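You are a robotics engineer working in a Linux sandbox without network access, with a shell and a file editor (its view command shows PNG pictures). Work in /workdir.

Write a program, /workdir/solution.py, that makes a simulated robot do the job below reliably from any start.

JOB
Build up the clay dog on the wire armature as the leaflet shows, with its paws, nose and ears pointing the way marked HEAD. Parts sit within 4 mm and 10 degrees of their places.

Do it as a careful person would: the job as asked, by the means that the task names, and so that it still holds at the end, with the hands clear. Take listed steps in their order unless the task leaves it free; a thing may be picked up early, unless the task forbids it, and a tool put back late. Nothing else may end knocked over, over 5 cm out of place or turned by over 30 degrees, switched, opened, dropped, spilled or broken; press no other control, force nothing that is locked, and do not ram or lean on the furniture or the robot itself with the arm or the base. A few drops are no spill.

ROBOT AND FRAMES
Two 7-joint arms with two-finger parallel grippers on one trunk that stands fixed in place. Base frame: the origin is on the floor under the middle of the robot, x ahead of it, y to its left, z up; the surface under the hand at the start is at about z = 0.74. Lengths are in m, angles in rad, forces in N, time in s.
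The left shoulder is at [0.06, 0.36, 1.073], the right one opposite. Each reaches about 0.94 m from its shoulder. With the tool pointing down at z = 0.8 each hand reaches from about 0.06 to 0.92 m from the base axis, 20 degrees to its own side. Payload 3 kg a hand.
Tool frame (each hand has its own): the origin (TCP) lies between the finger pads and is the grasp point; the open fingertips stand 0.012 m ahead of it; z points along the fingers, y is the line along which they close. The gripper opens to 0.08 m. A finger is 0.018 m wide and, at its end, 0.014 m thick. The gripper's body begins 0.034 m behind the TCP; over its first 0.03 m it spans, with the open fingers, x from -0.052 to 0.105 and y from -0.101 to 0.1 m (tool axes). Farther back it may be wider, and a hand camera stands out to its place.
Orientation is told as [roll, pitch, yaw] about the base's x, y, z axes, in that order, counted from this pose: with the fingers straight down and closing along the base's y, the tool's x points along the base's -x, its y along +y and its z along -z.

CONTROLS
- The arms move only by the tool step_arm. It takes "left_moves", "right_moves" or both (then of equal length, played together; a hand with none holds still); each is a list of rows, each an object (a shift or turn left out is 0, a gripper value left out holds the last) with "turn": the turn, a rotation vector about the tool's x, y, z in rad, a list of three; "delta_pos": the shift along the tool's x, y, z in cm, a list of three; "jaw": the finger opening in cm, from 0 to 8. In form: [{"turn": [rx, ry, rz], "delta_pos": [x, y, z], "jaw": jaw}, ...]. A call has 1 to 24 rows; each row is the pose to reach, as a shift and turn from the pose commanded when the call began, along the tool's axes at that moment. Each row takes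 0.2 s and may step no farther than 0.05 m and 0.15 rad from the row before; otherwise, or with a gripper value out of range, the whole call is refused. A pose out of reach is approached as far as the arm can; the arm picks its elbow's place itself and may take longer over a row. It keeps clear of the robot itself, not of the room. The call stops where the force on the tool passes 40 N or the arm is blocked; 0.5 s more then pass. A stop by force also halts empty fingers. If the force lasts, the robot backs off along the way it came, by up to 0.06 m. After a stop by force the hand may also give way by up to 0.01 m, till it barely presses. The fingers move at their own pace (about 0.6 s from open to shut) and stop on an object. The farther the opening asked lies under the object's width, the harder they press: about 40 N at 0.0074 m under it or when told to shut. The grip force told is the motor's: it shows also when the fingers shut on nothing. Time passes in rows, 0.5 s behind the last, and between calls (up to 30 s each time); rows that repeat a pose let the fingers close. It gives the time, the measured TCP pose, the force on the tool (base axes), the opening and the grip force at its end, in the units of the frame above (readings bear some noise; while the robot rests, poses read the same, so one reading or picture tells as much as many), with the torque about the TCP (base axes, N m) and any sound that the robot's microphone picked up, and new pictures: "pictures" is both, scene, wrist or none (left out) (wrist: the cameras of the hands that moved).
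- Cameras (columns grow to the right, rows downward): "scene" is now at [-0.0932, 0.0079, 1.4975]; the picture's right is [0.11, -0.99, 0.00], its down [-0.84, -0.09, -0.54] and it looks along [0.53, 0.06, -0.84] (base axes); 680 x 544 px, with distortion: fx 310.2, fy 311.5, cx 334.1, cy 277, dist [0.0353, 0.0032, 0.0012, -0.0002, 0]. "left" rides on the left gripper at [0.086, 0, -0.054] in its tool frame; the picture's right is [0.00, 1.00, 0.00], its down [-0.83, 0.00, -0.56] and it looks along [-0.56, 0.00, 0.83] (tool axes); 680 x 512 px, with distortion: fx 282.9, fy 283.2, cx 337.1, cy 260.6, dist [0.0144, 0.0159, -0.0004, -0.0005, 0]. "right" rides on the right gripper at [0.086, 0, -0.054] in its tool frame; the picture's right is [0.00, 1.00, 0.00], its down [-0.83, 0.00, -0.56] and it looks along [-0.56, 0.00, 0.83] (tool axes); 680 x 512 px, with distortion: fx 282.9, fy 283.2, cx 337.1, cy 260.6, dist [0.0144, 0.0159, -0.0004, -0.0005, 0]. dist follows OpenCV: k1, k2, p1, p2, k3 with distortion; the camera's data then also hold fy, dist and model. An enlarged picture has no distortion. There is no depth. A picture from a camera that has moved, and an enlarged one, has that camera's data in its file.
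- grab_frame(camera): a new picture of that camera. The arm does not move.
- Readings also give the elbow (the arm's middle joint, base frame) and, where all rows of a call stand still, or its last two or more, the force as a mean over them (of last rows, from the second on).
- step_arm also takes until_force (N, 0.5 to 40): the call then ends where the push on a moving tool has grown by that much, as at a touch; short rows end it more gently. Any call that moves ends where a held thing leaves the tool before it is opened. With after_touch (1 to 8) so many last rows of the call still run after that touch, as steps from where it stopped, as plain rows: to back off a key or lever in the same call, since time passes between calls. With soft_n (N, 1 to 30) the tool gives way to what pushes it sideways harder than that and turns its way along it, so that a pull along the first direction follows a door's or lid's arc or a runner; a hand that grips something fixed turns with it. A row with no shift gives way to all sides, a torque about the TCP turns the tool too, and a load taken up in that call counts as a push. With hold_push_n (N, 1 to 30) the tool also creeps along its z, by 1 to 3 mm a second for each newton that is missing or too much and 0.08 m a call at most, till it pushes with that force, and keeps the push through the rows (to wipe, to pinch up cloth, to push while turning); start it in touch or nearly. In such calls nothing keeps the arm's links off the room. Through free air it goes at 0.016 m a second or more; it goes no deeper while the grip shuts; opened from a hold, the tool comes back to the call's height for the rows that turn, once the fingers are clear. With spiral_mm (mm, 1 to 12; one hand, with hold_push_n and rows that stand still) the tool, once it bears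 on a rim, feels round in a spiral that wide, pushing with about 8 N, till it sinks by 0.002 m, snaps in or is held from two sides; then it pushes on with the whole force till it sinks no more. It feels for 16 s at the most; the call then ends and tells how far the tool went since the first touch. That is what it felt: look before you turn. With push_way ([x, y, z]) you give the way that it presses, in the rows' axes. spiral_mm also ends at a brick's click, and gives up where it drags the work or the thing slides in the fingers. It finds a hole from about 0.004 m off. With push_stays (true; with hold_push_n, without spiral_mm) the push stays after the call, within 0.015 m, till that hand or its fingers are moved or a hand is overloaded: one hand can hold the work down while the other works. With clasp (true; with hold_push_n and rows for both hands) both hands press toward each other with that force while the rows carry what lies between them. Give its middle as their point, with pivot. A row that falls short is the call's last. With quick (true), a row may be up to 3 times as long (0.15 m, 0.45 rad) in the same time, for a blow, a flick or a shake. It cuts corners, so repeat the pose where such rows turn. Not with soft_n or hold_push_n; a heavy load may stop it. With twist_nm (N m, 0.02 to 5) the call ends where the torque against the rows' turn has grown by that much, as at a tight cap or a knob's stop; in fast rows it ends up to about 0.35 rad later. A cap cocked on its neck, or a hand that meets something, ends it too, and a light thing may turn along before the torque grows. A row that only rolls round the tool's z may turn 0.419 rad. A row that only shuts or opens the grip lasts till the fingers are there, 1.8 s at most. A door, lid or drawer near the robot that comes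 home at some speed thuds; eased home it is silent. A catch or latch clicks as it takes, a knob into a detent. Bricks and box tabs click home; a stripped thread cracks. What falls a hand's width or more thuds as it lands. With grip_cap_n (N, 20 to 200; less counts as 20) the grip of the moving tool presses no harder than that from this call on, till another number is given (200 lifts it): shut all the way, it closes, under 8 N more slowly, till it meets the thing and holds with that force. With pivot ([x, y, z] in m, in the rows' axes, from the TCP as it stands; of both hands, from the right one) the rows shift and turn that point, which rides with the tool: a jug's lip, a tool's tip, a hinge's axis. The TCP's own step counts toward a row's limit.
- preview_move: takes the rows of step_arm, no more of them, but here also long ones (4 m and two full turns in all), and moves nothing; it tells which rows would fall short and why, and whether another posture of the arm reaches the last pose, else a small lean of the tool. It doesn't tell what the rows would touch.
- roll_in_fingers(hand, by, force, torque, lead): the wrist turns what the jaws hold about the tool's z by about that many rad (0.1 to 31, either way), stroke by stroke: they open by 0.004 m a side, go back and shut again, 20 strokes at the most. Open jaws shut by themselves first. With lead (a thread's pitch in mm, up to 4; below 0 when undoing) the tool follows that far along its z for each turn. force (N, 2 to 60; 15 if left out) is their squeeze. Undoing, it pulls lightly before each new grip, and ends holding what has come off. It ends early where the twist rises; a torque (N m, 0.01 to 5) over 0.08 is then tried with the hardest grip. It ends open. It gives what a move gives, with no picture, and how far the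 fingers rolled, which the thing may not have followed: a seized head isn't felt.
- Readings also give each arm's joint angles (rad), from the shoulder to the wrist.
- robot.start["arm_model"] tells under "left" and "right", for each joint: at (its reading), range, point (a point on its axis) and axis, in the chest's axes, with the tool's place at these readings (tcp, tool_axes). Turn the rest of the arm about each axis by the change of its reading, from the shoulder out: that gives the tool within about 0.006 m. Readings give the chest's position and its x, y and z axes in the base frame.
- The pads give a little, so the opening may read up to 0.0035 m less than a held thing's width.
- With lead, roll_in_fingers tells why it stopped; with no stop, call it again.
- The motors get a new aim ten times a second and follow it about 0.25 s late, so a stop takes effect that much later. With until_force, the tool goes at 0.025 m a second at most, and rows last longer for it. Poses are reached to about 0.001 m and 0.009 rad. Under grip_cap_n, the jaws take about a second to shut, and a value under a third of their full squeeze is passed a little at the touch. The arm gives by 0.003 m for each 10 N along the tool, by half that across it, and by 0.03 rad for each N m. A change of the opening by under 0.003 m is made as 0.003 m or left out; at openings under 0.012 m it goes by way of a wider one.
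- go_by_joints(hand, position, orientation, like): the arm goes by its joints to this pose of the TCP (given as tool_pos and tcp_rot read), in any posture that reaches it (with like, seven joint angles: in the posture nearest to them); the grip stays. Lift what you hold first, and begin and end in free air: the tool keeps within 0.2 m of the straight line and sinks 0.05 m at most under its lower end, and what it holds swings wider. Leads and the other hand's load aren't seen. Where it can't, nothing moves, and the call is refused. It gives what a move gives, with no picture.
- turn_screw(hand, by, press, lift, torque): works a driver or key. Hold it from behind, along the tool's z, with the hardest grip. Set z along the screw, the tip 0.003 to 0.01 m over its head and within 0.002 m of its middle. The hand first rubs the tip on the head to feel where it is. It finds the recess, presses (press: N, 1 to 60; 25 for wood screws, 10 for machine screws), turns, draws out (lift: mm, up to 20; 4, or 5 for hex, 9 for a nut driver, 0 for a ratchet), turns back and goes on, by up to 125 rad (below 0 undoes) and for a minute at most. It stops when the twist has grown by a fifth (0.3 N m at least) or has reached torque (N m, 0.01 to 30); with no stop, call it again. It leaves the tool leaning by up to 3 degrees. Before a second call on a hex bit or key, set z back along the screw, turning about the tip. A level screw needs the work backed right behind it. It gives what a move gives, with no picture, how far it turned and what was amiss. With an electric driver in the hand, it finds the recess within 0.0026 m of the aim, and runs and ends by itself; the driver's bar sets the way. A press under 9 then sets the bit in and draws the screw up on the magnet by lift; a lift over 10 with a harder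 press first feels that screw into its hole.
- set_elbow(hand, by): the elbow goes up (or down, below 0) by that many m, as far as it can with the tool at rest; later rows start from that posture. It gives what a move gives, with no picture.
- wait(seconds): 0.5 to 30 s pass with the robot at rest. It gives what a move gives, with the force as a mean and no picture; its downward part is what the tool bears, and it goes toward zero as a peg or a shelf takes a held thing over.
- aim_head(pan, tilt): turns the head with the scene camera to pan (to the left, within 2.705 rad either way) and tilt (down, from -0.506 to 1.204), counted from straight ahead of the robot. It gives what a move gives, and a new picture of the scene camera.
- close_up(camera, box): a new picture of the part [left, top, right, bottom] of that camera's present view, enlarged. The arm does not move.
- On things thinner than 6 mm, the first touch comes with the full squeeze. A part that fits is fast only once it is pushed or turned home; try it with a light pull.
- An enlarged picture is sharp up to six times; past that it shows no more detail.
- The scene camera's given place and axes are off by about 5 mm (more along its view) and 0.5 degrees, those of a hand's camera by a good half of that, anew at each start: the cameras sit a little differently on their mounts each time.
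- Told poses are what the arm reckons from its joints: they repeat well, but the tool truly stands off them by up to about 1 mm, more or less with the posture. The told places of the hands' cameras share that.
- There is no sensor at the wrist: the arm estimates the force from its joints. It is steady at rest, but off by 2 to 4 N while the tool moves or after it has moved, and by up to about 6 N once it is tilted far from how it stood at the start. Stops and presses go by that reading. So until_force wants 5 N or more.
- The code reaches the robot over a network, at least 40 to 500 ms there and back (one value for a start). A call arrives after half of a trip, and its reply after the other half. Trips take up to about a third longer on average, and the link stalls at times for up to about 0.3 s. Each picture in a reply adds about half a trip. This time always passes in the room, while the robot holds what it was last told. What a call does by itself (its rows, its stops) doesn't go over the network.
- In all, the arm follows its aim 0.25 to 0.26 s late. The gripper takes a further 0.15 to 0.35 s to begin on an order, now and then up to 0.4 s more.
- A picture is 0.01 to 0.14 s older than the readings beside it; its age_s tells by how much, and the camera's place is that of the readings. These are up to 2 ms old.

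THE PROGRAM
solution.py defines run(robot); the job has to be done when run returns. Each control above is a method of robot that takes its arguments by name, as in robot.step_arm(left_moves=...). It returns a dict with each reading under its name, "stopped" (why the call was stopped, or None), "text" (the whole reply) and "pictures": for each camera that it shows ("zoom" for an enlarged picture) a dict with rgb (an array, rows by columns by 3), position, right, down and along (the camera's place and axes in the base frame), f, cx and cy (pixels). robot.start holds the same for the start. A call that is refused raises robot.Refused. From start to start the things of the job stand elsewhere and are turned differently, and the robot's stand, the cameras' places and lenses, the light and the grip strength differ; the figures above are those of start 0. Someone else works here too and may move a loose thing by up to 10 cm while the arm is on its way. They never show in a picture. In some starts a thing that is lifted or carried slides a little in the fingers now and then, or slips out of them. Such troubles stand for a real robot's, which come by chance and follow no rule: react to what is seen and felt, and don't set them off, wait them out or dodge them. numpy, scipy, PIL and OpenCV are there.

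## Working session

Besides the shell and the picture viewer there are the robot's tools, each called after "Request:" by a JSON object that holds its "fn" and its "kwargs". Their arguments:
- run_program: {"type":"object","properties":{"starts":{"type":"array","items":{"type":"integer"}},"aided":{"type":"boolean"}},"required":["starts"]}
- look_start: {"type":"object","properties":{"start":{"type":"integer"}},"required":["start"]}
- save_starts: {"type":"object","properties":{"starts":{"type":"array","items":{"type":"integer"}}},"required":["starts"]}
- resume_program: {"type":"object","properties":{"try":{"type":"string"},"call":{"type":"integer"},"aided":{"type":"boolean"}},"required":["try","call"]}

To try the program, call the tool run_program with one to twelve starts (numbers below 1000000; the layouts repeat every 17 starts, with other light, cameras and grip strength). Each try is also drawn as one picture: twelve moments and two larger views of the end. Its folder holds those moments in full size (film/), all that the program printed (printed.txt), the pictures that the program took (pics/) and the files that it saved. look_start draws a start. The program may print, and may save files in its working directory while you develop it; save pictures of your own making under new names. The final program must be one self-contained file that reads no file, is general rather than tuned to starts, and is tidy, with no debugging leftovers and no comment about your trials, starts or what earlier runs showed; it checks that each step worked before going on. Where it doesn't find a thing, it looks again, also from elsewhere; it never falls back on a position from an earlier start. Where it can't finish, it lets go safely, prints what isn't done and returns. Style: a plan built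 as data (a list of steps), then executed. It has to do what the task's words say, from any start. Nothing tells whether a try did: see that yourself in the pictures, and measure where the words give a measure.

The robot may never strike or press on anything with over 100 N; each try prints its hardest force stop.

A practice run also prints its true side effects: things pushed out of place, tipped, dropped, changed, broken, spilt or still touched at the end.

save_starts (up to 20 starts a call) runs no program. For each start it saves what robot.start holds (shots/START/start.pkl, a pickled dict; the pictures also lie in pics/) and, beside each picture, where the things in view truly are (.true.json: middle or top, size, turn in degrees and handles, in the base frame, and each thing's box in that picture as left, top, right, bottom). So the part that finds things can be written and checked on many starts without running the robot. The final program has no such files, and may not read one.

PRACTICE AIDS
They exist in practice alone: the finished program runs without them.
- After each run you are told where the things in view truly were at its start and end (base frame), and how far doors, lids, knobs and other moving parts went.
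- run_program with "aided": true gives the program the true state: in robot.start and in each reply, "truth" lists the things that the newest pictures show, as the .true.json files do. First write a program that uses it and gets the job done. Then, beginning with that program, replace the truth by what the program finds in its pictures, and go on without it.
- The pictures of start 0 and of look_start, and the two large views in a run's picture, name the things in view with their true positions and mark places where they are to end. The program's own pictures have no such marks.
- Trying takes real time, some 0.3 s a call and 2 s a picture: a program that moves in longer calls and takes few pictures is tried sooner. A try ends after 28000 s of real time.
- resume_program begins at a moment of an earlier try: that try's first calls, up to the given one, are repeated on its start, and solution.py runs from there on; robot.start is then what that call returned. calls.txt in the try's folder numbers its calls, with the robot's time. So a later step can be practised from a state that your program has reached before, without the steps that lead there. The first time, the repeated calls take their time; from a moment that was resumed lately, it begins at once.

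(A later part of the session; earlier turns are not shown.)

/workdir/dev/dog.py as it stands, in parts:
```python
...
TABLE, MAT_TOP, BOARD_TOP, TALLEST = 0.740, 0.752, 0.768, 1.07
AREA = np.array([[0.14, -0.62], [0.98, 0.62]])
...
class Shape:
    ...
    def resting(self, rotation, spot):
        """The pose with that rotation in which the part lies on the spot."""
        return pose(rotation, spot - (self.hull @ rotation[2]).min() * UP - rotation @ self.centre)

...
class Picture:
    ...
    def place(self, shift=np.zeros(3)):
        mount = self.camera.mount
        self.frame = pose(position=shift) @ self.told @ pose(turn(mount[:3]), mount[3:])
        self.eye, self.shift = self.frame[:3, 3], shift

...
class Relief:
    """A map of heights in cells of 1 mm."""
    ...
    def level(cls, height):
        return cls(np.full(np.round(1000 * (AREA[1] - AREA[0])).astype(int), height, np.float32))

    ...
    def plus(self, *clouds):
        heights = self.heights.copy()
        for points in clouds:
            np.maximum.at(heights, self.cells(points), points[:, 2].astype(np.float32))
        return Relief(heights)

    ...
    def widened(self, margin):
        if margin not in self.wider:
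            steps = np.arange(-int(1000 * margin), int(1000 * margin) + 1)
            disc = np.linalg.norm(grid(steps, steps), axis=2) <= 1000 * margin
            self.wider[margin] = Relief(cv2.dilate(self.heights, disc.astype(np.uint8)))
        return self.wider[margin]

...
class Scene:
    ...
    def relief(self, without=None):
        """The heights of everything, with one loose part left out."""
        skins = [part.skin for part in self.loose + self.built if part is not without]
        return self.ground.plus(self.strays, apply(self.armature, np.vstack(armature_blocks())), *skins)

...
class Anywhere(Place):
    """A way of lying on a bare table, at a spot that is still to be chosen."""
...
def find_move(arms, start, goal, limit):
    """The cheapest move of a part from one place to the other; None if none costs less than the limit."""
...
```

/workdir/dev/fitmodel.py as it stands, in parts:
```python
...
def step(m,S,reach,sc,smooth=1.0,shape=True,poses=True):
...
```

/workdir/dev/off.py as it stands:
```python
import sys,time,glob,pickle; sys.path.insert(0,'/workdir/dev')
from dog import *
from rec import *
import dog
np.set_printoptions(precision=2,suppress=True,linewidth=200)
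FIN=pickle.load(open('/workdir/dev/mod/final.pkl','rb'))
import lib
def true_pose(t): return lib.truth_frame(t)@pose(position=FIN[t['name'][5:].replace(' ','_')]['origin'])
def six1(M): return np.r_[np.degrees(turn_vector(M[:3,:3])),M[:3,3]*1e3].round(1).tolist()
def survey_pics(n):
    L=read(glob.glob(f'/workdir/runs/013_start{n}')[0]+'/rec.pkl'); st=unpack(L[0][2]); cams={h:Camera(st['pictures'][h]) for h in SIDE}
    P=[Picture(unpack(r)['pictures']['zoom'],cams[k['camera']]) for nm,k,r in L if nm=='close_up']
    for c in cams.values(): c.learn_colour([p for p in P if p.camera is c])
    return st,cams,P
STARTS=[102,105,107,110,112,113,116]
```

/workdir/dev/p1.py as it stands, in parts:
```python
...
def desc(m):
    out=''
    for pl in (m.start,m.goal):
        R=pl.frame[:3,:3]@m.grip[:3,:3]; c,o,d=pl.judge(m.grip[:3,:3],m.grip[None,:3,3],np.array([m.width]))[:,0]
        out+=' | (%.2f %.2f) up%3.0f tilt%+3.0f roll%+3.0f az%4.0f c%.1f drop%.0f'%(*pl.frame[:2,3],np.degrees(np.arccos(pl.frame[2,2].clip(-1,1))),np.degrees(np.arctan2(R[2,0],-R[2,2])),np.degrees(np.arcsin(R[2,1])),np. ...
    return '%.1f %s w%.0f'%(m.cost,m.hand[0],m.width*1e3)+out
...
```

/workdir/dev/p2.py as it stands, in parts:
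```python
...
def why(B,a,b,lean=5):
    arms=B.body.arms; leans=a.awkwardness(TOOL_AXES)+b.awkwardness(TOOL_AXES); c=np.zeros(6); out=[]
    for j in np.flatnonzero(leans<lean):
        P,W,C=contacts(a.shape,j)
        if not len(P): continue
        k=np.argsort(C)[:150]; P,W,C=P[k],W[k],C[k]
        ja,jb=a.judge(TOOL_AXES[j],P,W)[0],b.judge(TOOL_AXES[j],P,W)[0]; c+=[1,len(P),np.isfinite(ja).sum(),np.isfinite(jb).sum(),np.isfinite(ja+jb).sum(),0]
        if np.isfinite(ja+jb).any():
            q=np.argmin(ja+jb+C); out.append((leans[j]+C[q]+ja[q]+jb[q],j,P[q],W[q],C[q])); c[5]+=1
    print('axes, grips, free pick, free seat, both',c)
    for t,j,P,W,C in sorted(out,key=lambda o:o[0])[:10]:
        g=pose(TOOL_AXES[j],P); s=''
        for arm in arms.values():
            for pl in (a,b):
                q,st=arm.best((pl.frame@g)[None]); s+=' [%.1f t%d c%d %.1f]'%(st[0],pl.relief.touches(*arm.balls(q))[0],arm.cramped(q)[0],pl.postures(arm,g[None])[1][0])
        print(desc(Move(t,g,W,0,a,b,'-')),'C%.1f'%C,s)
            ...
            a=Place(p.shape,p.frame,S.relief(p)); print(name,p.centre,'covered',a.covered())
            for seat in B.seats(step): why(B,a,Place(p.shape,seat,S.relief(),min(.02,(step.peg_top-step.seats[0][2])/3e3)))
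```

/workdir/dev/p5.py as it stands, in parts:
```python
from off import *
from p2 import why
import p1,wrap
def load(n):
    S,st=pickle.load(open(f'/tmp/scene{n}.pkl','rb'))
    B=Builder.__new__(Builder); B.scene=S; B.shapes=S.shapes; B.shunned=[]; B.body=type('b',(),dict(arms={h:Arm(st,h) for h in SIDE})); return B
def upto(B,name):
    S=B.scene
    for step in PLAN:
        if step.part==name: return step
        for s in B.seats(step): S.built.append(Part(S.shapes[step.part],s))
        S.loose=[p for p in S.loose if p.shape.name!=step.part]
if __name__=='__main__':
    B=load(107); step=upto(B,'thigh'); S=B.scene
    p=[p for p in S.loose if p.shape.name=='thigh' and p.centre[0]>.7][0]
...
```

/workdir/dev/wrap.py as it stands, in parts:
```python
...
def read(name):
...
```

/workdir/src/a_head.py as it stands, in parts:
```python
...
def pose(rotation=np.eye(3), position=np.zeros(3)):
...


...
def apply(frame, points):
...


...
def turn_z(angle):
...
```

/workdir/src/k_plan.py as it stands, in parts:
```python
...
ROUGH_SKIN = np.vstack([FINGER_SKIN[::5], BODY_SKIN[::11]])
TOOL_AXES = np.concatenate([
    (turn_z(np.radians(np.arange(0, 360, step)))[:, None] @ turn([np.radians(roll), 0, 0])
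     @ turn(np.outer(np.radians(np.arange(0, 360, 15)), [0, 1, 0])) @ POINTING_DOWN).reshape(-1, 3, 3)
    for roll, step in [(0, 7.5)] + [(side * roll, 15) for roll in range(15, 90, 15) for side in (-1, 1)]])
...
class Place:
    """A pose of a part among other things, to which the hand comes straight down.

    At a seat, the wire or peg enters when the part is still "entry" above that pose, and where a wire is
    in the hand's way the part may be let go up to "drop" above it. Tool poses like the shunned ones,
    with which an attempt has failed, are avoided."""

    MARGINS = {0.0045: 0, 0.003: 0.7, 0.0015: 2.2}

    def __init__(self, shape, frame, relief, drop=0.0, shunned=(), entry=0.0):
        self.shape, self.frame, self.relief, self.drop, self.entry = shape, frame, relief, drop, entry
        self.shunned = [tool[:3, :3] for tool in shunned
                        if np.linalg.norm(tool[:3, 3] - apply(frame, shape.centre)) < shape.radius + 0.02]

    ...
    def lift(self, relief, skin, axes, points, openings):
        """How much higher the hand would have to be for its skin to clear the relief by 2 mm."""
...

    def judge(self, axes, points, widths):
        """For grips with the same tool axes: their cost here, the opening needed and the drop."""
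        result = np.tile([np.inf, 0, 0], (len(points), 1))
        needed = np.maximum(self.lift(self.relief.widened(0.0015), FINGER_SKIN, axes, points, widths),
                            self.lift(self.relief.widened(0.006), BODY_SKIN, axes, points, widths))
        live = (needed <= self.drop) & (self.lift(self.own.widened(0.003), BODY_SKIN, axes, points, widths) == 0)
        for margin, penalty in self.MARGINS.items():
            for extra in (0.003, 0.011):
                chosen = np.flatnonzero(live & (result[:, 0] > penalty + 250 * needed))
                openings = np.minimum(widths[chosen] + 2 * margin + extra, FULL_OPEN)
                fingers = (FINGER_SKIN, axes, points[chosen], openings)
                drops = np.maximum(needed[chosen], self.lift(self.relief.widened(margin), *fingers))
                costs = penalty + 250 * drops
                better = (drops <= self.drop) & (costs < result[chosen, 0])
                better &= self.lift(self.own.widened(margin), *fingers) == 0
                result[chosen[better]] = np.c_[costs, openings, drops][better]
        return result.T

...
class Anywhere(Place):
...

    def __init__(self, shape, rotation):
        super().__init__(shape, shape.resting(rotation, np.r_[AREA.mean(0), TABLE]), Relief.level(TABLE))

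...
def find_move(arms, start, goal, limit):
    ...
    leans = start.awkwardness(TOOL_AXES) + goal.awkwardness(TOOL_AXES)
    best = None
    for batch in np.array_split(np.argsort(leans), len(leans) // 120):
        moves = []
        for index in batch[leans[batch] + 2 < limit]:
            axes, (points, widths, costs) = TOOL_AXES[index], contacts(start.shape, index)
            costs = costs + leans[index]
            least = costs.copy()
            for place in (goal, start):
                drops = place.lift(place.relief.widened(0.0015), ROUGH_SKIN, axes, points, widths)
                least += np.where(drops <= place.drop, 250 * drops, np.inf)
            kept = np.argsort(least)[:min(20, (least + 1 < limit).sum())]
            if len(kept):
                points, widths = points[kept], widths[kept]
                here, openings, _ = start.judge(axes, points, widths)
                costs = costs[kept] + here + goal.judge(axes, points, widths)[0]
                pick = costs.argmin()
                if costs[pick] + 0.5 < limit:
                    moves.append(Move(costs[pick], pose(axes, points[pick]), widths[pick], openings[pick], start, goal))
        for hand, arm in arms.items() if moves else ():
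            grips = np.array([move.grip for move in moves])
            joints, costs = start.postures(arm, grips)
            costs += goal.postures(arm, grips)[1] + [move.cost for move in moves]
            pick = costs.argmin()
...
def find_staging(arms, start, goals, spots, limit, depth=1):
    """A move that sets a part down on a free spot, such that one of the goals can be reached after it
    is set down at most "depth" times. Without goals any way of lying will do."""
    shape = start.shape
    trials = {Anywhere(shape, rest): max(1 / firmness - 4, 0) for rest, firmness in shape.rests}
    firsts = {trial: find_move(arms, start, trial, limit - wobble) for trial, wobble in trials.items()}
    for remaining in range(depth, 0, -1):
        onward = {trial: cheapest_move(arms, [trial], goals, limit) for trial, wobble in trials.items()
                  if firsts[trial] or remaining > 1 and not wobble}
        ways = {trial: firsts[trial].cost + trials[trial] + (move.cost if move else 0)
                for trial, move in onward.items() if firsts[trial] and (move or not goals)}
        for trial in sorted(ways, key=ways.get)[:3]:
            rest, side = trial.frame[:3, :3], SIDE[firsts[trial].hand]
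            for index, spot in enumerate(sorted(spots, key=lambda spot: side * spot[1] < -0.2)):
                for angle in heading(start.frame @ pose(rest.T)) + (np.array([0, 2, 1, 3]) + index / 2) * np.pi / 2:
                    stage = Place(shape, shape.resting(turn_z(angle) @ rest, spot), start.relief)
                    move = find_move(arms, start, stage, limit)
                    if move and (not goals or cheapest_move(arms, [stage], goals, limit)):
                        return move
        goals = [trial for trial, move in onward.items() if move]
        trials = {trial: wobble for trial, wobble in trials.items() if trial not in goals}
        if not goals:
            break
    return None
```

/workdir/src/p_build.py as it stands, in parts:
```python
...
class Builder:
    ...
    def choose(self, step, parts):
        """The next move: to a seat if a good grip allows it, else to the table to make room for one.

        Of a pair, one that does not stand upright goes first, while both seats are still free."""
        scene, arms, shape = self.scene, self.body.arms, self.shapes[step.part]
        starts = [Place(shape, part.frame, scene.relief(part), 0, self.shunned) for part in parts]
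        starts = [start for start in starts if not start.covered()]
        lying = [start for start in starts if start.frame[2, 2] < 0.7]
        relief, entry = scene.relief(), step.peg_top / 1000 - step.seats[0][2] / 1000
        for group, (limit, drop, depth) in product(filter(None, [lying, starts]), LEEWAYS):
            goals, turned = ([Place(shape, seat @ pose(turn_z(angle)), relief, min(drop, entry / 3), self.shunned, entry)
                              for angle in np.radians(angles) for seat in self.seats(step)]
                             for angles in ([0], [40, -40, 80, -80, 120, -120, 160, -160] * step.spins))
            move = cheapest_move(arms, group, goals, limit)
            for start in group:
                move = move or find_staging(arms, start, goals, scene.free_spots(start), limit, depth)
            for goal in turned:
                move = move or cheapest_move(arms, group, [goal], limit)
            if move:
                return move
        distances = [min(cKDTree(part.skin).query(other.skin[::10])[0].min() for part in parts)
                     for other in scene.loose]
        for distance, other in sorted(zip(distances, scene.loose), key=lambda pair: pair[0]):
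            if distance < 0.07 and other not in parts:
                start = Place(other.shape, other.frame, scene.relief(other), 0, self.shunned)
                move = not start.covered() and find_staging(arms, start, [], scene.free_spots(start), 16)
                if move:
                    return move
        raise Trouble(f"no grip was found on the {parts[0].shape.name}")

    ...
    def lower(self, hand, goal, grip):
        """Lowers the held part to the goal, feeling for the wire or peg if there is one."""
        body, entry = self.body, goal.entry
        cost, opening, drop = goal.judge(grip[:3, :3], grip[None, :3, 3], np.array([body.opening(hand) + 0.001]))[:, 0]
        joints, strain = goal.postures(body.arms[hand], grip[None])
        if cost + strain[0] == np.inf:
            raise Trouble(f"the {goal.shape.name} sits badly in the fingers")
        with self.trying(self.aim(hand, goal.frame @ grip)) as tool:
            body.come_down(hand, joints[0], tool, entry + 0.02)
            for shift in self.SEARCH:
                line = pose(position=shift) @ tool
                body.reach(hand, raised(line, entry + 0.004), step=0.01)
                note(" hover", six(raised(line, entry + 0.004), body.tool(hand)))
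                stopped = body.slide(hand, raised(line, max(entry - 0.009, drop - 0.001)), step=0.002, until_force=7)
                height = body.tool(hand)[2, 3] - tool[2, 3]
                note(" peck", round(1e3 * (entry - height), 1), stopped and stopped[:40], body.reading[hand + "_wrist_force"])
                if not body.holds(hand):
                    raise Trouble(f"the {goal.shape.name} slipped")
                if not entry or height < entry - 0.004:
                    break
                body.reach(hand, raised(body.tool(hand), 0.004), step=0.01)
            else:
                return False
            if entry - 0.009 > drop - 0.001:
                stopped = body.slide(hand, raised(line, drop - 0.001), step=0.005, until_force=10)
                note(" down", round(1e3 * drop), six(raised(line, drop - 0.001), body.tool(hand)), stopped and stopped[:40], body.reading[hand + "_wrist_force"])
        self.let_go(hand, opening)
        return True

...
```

```bash
cd /workdir/dev; cat > p6.py <<'E'
from p5 import *
B=load(107); step=upto(B,'thigh'); S=B.scene; arms=B.body.arms
for name in sys.argv[1:]:
  sh=S.shapes[name]; T=[Anywhere(sh,R) for R,f in sh.rests]; print(name)
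  for (R,f),a in zip(sh.rests,T):
    print('rest %-22s %.2f'%(R[2].round(2).tolist(),f),' '.join((lambda m:'%4.1f'%m.cost if m else '   -')(find_move(arms,a,b,24)) for b in T))
E
python3 p6.py thigh "upper foreleg" "hind paw" "front paw" neck tail "back strip" | cut -c1-200 & python3 p6.py rump breast ribcage head > /tmp/a.txt; wait; cat /tmp/a.txt
```

```text
thigh
rest [-0.25, -0.95, 0.18]   0.79  1.5    -    -  3.9    -  2.4  4.8    -
rest [-0.26, 0.96, 0.14]    0.79    -  1.2    -  4.0  2.3    -    -    -
rest [0.0, 0.0, -1.0]       0.51    -    -  1.0    -    -    -  5.1  3.8
rest [0.0, 0.0, 1.0]        0.17  3.9  4.0    -  0.8  4.2  4.5  2.6  2.4
rest [0.17, 0.98, 0.11]     0.22    -  2.3    -  4.2  1.5    -    -  4.8
rest [0.33, -0.94, 0.09]    0.30  2.4    -    -  4.5    -  1.7  3.1  3.9
rest [0.96, -0.26, 0.11]    0.13  4.8    -  5.1  2.6    -  3.1  1.0  1.3
rest [0.99, 0.0, 0.11]      0.12    -    -  3.8  2.4  4.8  3.9  1.3  0.9
upper foreleg
rest [-0.49, -0.87, 0.04]   0.79  1.5    -  5.7  4.5  3.3    -
rest [-0.5, 0.86, 0.07]     0.79    -  1.3  6.9  4.3    -  3.5
rest [0.0, 0.0, -1.0]       0.50  5.7  6.9  0.7    -  6.8  7.0
rest [0.0, 0.0, 1.0]        0.26  4.5  4.3    -  0.7  3.9  3.6
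rest [0.5, -0.86, 0.12]     0.52  3.3    -  6.8  3.9  1.2    -
rest [0.32, 0.94, 0.1]      0.35    -  3.5  7.0  3.6    -  1.5
hind paw
rest [-0.98, 0.0, -0.18]    0.21  0.7  2.5  2.0  3.8    -    -    -    -
rest [-0.85, -0.49, -0.17]  0.13  2.5  1.8  2.8  6.2    -  5.3    -    -
rest [0.0, 0.0, -1.0]       0.29  2.0  2.8  0.6    -  3.8  4.4  4.7  6.5
rest [0.0, 0.0, 1.0]        0.23  3.8  6.2    -  0.6  4.0  4.4  4.8  2.2
rest [0.01, 1.0, -0.01]     0.79    -    -  3.8  4.0  1.2    -  2.3    -
rest [0.26, -0.97, 0.03]    0.79    -  5.3  4.4  4.4    -  1.5    -  3.0
rest [0.49, 0.87, 0.05]     0.13    -    -  4.7  4.8  2.3    -  1.5  2.9
rest [0.95, -0.25, 0.2]     0.13    -    -  6.5  2.2    -  3.0  2.9  0.8
front paw
rest [-0.98, -0.01, -0.19]  0.14  0.7  3.4  4.2    -    -  2.2  6.2    -    -    -    -    -
rest [-0.85, 0.5, -0.18]    0.12  3.4  0.7    -    -    -  2.6  6.8  4.6  7.8    -    -    -
rest [-0.67, -0.71, -0.19]  0.12  4.2    -  0.8  1.5  3.0  3.7  7.7    -    - 10.3    - 10.4
rest [-0.49, -0.86, -0.15]  0.12    -    -  1.5  0.8  2.6  3.2  5.4    -    -  5.5    -  5.6
rest [0.01, -1.0, -0.0]     0.79    -    -  3.0  2.6  1.3  4.2  3.2    -    -  3.1    -  3.2
rest [0.0, 0.0, -1.0]       0.23  2.2  2.6  3.7  3.2  4.2  0.6    -  3.9  4.0  4.2  4.0  4.2
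rest [0.0, 0.0, 1.0]        0.30  6.2  6.8  7.7  5.4  3.2    -  0.6  4.0  3.6  3.5  3.4  3.5
rest [0.01, 1.0, -0.02]     0.79    -  4.6    -    -    -  3.9  4.0  1.2  2.1    -  2.5    -
rest [0.25, 0.97, -0.01]    0.12    -  7.8    -    -    -  4.0  3.6  2.1  1.3    -  1.8    -
rest [0.5, -0.87, -0.03]    0.13    -    - 10.3  5.5  3.1  4.2  3.5    -    -  1.0    -  1.0
rest [0.5, 0.87, -0.02]     0.11    -    -    -    -    -  4.0  3.4  2.5  1.8    -  1.1    -
rest [0.51, -0.86, -0.03]   0.14    -    - 10.4  5.6  3.2  4.2  3.5    -    -  1.0    -  1.0
neck
rest [-0.75, -0.66, 0.05]   0.28  1.7  4.3  7.7  3.5  3.5    -    -
rest [-0.86, 0.49, 0.12]    0.14  4.3  1.7  2.6  3.1    -  3.8    -
rest [-0.55, 0.84, -0.03]   0.15  7.7  2.6  1.4  4.4    -  2.8    -
rest [0.0, 0.0, 1.0]        0.68  3.5  3.1  4.4  1.0  5.9  5.5    -
rest [0.25, -0.96, -0.12]   0.79  3.5    -    -  5.9  1.5    -  3.8
rest [0.19, 0.98, -0.1]     0.79    -  3.8  2.8  5.5    -  1.6  3.8
rest [0.97, 0.0, -0.26]     0.61    -    -    -    -  3.8  3.8  0.6
tail
rest [-0.94, -0.25, -0.22]  0.11  1.5  2.6  3.7    -    -    -    -    -    -    -    -
rest [-0.98, 0.0, -0.22]    0.13  2.6  1.1  8.8    -    -    -    -    -    -    -    -
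rest [-0.85, -0.49, -0.21]  0.12  3.7  8.8  1.9 10.8    -    -    -    -    -    -    -
rest [-0.5, -0.85, -0.17]   0.19    -    - 10.8  2.0    - 11.8    -    -    -    -    -
rest [-0.3, 0.94, -0.15]    0.16    -    -    -    -  2.4    -    -    -    -    -    -
rest [0.03, -0.99, -0.11]   0.12    -    -    - 11.8    -  1.2    -  6.1    -    -    -
rest [0.0, 0.0, 1.0]        0.19    -    -    -    -    -    -  0.9    -    -  7.1  3.2
rest [0.3, -0.95, -0.05]    0.12    -    -    -    -    -  6.1    -  1.6    -  5.0    -
rest [0.4, 0.92, 0.02]      0.79    -    -    -    -    -    -    -    -  3.2    -    -
rest [0.51, -0.86, 0.04]    0.79    -    -    -    -    -    -  7.1  5.0    -  2.3  4.5
rest [0.94, -0.26, 0.22]    0.12    -    -    -    -    -    -  3.2    -    -  4.5  1.1
back strip
rest [0.01, -0.09, -1.0]    0.79  2.0    -    -
rest [-0.01, -0.0, 1.0]     0.79    -  1.0    -
rest [-0.0, 1.0, 0.0]       0.12    -    -  3.4
rump
rest [-1.0, -0.0, -0.08]    0.62  0.6  1.6  4.0  4.0  2.8  8.7  7.4    -
rest [-0.37, -0.0, -0.93]   0.22  1.6  0.7  4.1  3.9    -  4.5  4.5    -
rest [-0.26, -0.96, -0.08]  0.79  4.0  4.1  1.7    -  3.8  2.9    -  6.2
rest [-0.26, 0.96, -0.09]   0.79  4.0  3.9    -  1.6  3.7    -  3.0  6.2
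rest [0.0, 0.0, 1.0]        0.79  2.8    -  3.8  3.7  0.9  3.5  3.7  1.7
rest [0.27, -0.96, -0.03]   0.27  8.7  4.5  2.9    -  3.5  1.6    -  4.7
rest [0.26, 0.96, -0.06]    0.25  7.4  4.5    -  3.0  3.7    -  1.7  4.9
rest [0.92, -0.0, 0.38]     0.46    -    -  6.2  6.2  1.7  4.7  4.9  0.7
breast
rest [-0.26, 0.97, -0.03]   0.79  2.2    -  4.9  2.8 10.1  7.4
rest [-0.08, -0.99, -0.09]  0.79    -  1.8  3.8    - 11.6  5.8
rest [0.0, 0.0, 1.0]        0.79  4.9  3.8  3.0  5.2    -  4.0
rest [0.0, 0.98, -0.19]     0.79  2.8    -  5.2  1.6 10.8  4.7
rest [0.57, 0.0, -0.82]     0.22 10.1 11.6    - 10.8  1.5  1.9
rest [1.0, 0.0, -0.08]      0.73  7.4  5.8  4.0  4.7  1.9  1.3
ribcage
rest [-1.0, 0.0, 0.07]      0.65  1.4  4.1  4.4  3.9  6.8  6.9    -
rest [-0.0, -0.99, -0.12]   0.79  4.1  1.9  5.4    -  4.7    -  4.4
rest [0.0, 0.0, 1.0]        0.34  4.4  5.4  0.9  6.0  6.4  6.4  3.4
rest [0.0, 0.99, -0.16]     0.79  3.9    -  6.0  1.9    -  5.1  4.5
rest [0.24, -0.9, 0.36]     0.19  6.8  4.7  6.4    -  2.7    -  4.7
rest [0.24, 0.88, 0.41]     0.32  6.9    -  6.4  5.1    -  2.3  4.5
rest [1.0, -0.02, 0.09]     0.35    -  4.4  3.4  4.5  4.7  4.5  1.2
head
rest [-0.39, -0.39, -0.84]  0.14  1.0  2.4  4.2  4.9  3.9  4.8    -    -    -    -  2.5
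rest [-0.35, 0.0, -0.94]    0.42  2.4  0.8  2.2  4.2  5.2    -    -  5.0  6.0    -  2.3
rest [-0.38, 0.33, -0.86]   0.13  4.2  2.2  1.1  3.5    -    -  5.2  4.2  4.6    -  2.6
rest [-0.32, 0.82, -0.46]   0.12  4.9  4.2  3.5  1.5    -    -  5.0  2.7  3.0    -  4.1
rest [-0.24, -0.97, -0.11]  0.70  3.9  5.2    -    -  1.8  4.0    -    -    -    - 13.1
rest [-0.24, -0.83, 0.5]    0.12  4.8    -    -    -  4.0  1.9    -    -    -  4.0    -
rest [-0.25, 0.84, 0.48]    0.13    -    -  5.2  5.0    -    -  1.9  4.2  4.4  4.5    -
rest [-0.24, 0.96, -0.15]   0.72    -  5.0  4.2  2.7    -    -  4.2  1.9  1.9    -    -
rest [-0.2, 0.98, -0.1]     0.70    -  6.0  4.6  3.0    -    -  4.4  1.9  1.9 18.1 13.0
rest [0.0, -0.0, 1.0]       0.79    -    -    -    -    -  4.0  4.5    - 18.1  0.8    -
rest [0.81, -0.01, -0.58]   0.40  2.5  2.3  2.6  4.1 13.1    -    -    - 13.0    -  1.3
```

```bash
cd /workdir; cat > dev/ed.py <<'E'
def sub(f,a,b):
    f='/workdir/'+f; s=open(f).read(); assert s.count(a)==1,(f,a,s.count(a)); open(f,'w').write(s.replace(a,b))
def cut(f,a,b,new):
    f='/workdir/'+f; s=open(f).read(); i=s.index(a); j=s.index(b,i) if b else len(s); open(f,'w').write(s[:i]+new+s[j:])
E
cd dev; python3 - <<'E'
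from ed import *
f='src/k_plan.py'
sub(f,'''    At a seat, the wire or peg enters when the part is still "entry" above that pose, and where a wire is
    in the hand's way the part may be let go up to "drop" above it. Tool poses like the shunned ones,
    with which an attempt has failed, are avoided."""''','''    Where the hand cannot come low enough, the part may be let go up to "drop" above that pose. At a seat,
    the wire or peg enters when the part is still "entry" above it. Tool poses like the shunned ones,
    with which an attempt has failed, are avoided."""''')
sub(f,"def __init__(self, shape, frame, relief, drop=0.0, shunned=(), entry=0.0):","def __init__(self, shape, frame, relief, shunned=(), drop=0.0, entry=0.0):")
sub(f,"def judge(self, axes, points, widths):","def judge(self, axes, points, widths, drop):")
sub(f,"live = (needed <= self.drop)","live = (needed <= drop)")
sub(f,"better = (drops <= self.drop)","better = (drops <= drop)")
sub(f,'''            for place in (goal, start):
                drops = place.lift(place.relief.widened(0.0015), ROUGH_SKIN, axes, points, widths)
                least += np.where(drops <= place.drop, 250 * drops, np.inf)''','''            for place, drop in ((goal, goal.drop), (start, 0)):
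                drops = place.lift(place.relief.widened(0.0015), ROUGH_SKIN, axes, points, widths)
                least += np.where(drops <= drop, 250 * drops, np.inf)''')
sub(f,"start.judge(axes, points, widths)","start.judge(axes, points, widths, 0)")
sub(f,"goal.judge(axes, points, widths)","goal.judge(axes, points, widths, goal.drop)")
sub(f,'''    def __init__(self, shape, rotation):
        super().__init__(shape, shape.resting(rotation, np.r_[AREA.mean(0), TABLE]), Relief.level(TABLE))''','''    BARE = Relief.level(TABLE)

    def __init__(self, shape, rotation, drop):
        super().__init__(shape, shape.resting(rotation, np.r_[AREA.mean(0), TABLE]), self.BARE, drop=drop)''')
sub(f,"trials = {Anywhere(shape, rest): max","trials = {Anywhere(shape, rest, min(0.02 * firmness, 0.012)): max")
sub(f,"shape.resting(turn_z(angle) @ rest, spot), start.relief)","shape.resting(turn_z(angle) @ rest, spot), start.relief, drop=trial.drop)")
f='src/p_build.py'
s=open('/workdir/'+f).read().replace(", 0, self.shunned)",", self.shunned)"); open('/workdir/'+f,'w').write(s)
sub(f,"relief, min(drop, entry / 3), self.shunned, entry)","relief, self.shunned, min(drop, entry / 3), entry)")
sub(f,"        cost, opening, drop = goal.judge(grip[:3, :3], grip[None, :3, 3], np.array([body.opening(hand) + 0.001]))[:, 0]",
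"""        width, leeway = np.array([body.opening(hand) + 0.001]), goal.drop + 0.003
        cost, opening, drop = goal.judge(grip[:3, :3], grip[None, :3, 3], width, leeway)[:, 0]""")
for g in ('dev/p1.py','dev/wrap.py'): sub(g,"np.array([m.width]))","np.array([m.width]),pl.drop)")
sub('dev/p2.py',"a.judge(TOOL_AXES[j],P,W)[0],b.judge(TOOL_AXES[j],P,W)[0]","a.judge(TOOL_AXES[j],P,W,0)[0],b.judge(TOOL_AXES[j],P,W,b.drop)[0]")
sub('dev/p2.py',"S.relief(),min(","S.relief(),(),min(")
E
python3 build.py; cat > p6.py <<'E'
from p5 import *
for name in sys.argv[1:]:
  B=load(112); step=upto(B,name); S=B.scene; arms=B.body.arms; S.loose=[]
  sh=S.shapes[name]; T=[Anywhere(sh,R,min(.02*f,.012)) for R,f in sh.rests]; print(name); e=(step.peg_top-step.seats[0][2])/1e3
  seats=B.seats(step); G=[Place(sh,s,S.relief().plus(*[apply(o,sh.skin) for o in seats if o is not s]),(),min(.02,e/3),e) for s in seats]
  for (R,f),a in zip(sh.rests,T):
    if f>.16: print('rest %-22s %.2f'%(R[2].round(2).tolist(),f),' '.join((lambda m:'%4.1f'%m.cost if m else '   -')(find_move(arms,a,b,24)) for b in [t for t,r in zip(T,sh.rests) if r[1]>.16]+G))
E
python3 p6.py thigh "upper foreleg" "hind paw" "front paw" neck tail "back strip" | cut -c1-200 & python3 p6.py rump breast ribcage head ear > /tmp/a.txt; wait; cat /tmp/a.txt
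```

```text
1764 lines; longest 161
thigh
rest [-0.25, -0.95, 0.18]   0.79  1.5    -  8.7  3.9    -  2.4  7.4  4.3
rest [-0.26, 0.96, 0.14]    0.79    -  1.2  7.4  4.0  2.3    -  4.9  7.6
rest [0.0, 0.0, -1.0]       0.51  8.3  7.8  1.0    -  7.5  8.7    -    -
rest [0.0, 0.0, 1.0]        0.17  3.9  4.0    -  0.8  4.2  4.5  2.9  2.9
rest [0.17, 0.98, 0.11]     0.22    -  2.2  7.4  4.2  1.5    -  5.9  8.6
rest [0.33, -0.94, 0.09]    0.30  2.4    -  8.2  4.5    -  1.7  8.2  5.4
upper foreleg
rest [-0.49, -0.87, 0.04]   0.79  1.5    -  5.6  4.5  3.3    - 11.8  6.1
rest [-0.5, 0.86, 0.07]     0.79    -  1.3  5.0  4.2    -  3.4  7.3    -
rest [0.0, 0.0, -1.0]       0.50  5.2  4.9  0.7    -  6.0  6.0    -    -
rest [0.0, 0.0, 1.0]        0.26  4.5  4.3    -  0.7  3.9  3.5  3.2  3.1
rest [0.5, -0.86, 0.12]     0.52  3.3    -  6.0  3.9  1.2    -  8.3  4.3
rest [0.32, 0.94, 0.1]      0.35    -  3.3  5.6  3.6    -  1.5  5.0  9.7
hind paw
rest [-0.98, 0.0, -0.18]    0.21  0.7  2.0  3.6  6.8    - 11.5 11.4
rest [0.0, 0.0, -1.0]       0.29  2.0  0.6    -  3.8  4.0    -    -
rest [0.0, 0.0, 1.0]        0.23  3.8    -  0.6  3.8  4.1  4.8  3.7
rest [0.01, 1.0, -0.01]     0.79    -  3.8  4.0  1.2    -  6.0    -
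rest [0.26, -0.97, 0.03]    0.79    -  4.4  4.4    -  1.5    -    -
front paw
rest [0.01, -1.0, -0.0]     0.79  1.3  4.2  3.2    -    -    -
rest [0.0, 0.0, -1.0]       0.23  4.1  0.6    -  3.8    -    -
rest [0.0, 0.0, 1.0]        0.30  3.2    -  0.6  3.3  4.3  3.9
rest [0.01, 1.0, -0.02]     0.79    -  3.9  4.0  1.2  6.1    -
neck
rest [-0.75, -0.66, 0.05]   0.28  1.7  3.5  3.5    -    -  3.9
rest [0.0, 0.0, 1.0]        0.68  3.5  1.0  5.7  5.5  6.5  1.0
rest [0.25, -0.96, -0.12]   0.79  3.5  5.9  1.5    -  3.8  5.1
rest [0.19, 0.98, -0.1]     0.79    -  5.5    -  1.6  3.8  6.1
rest [0.97, 0.0, -0.26]     0.61    -  6.4  3.8  3.8  0.6  4.2
tail
rest [-0.5, -0.85, -0.17]   0.19  2.0    -    -    -  7.8
rest [0.0, 0.0, 1.0]        0.19    -  0.9  6.6  5.9  0.9
rest [0.4, 0.92, 0.02]      0.79    -    -  3.2    - 10.2
rest [0.51, -0.86, 0.04]    0.79    -  7.1    -  2.3  7.2
back strip
rest [0.01, -0.09, -1.0]    0.79  2.0    -    -
rest [-0.01, -0.0, 1.0]     0.79    -  1.0  1.0
rump
rest [-1.0, -0.0, -0.08]    0.62  0.6  1.6  4.0  4.0  2.8  7.7  7.3    -  3.9
rest [-0.37, -0.0, -0.93]   0.22  1.6  0.7  4.1  3.9    -  4.5  4.5    -    -
rest [-0.26, -0.96, -0.08]  0.79  4.0  4.1  1.7    -  3.8  2.9    -  6.0  4.0
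rest [-0.26, 0.96, -0.09]   0.79  4.0  3.9    -  1.6  3.7    -  3.0  6.2  4.7
rest [0.0, 0.0, 1.0]        0.79  2.8    -  3.8  3.7  0.9  3.5  3.7  1.7  1.1
rest [0.27, -0.96, -0.03]   0.27  7.4  4.5  2.9    -  3.5  1.6    -  4.7  3.7
rest [0.26, 0.96, -0.06]    0.25  7.2  4.5    -  3.0  3.7    -  1.7  4.9  5.6
rest [0.92, -0.0, 0.38]     0.46    -    -  6.2  6.2  1.7  4.7  4.9  0.7  2.0
breast
rest [-0.26, 0.97, -0.03]   0.79  2.2    -  4.9  2.8 10.1  7.4  7.7
rest [-0.08, -0.99, -0.09]  0.79    -  1.8  3.8    - 11.6  5.8  5.0
rest [0.0, 0.0, 1.0]        0.79  4.9  3.8  3.0  5.2    -  4.0  3.1
rest [0.0, 0.98, -0.19]     0.79  2.8    -  5.2  1.6 10.8  4.7  7.8
rest [0.57, 0.0, -0.82]     0.22 10.1 11.6    - 10.8  1.5  1.9    -
rest [1.0, 0.0, -0.08]      0.73  7.4  5.8  4.0  4.7  1.9  1.3  4.9
ribcage
rest [-1.0, 0.0, 0.07]      0.65  1.4  4.1  4.4  3.9  6.8  6.9    -  5.2
rest [-0.0, -0.99, -0.12]   0.79  4.1  1.9  5.4    -  4.7    -  4.4 12.2
rest [0.0, 0.0, 1.0]        0.34  4.4  5.4  0.9  6.0  6.4  6.4  3.4  1.0
rest [0.0, 0.99, -0.16]     0.79  3.9    -  6.0  1.9    -  5.1  4.5 16.7
rest [0.24, -0.9, 0.36]     0.19  6.2  4.7  6.4    -  2.7    -  4.7 14.0
rest [0.24, 0.88, 0.41]     0.32  6.4    -  6.4  5.1    -  2.3  4.5 13.5
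rest [1.0, -0.02, 0.09]     0.35    -  4.4  3.4  4.5  4.7  4.5  1.2  6.9
head
rest [-0.35, 0.0, -0.94]    0.42  0.8  5.2  5.0  5.8    -  2.3    -
rest [-0.24, -0.97, -0.11]  0.70  5.2  1.8    -    -    -  9.3  7.0
rest [-0.24, 0.96, -0.15]   0.72  5.0    -  1.9  1.9    -  9.4  9.0
rest [-0.2, 0.98, -0.1]     0.70  5.7    -  1.9  1.9 18.1  9.2  7.8
rest [0.0, -0.0, 1.0]       0.79    - 12.4    - 10.2  0.8    -  0.9
rest [0.81, -0.01, -0.58]   0.40  2.3  9.6  9.7 10.3    -  1.3    -
ear
rest [-0.9, -0.23, -0.37]   0.79  1.4    -    -    -    -    -    -
rest [-0.47, -0.84, -0.27]  0.79 12.7  1.6    -    -    -    -  5.9
rest [0.0, 0.0, 1.0]        0.57    -    -  1.2    -    -  1.7  1.5
rest [0.5, -0.86, -0.09]    0.51    -    -    -  1.6    -    -  8.6
rest [0.5, 0.86, -0.13]     0.79    -    -    -    -  1.7 11.4    -
```

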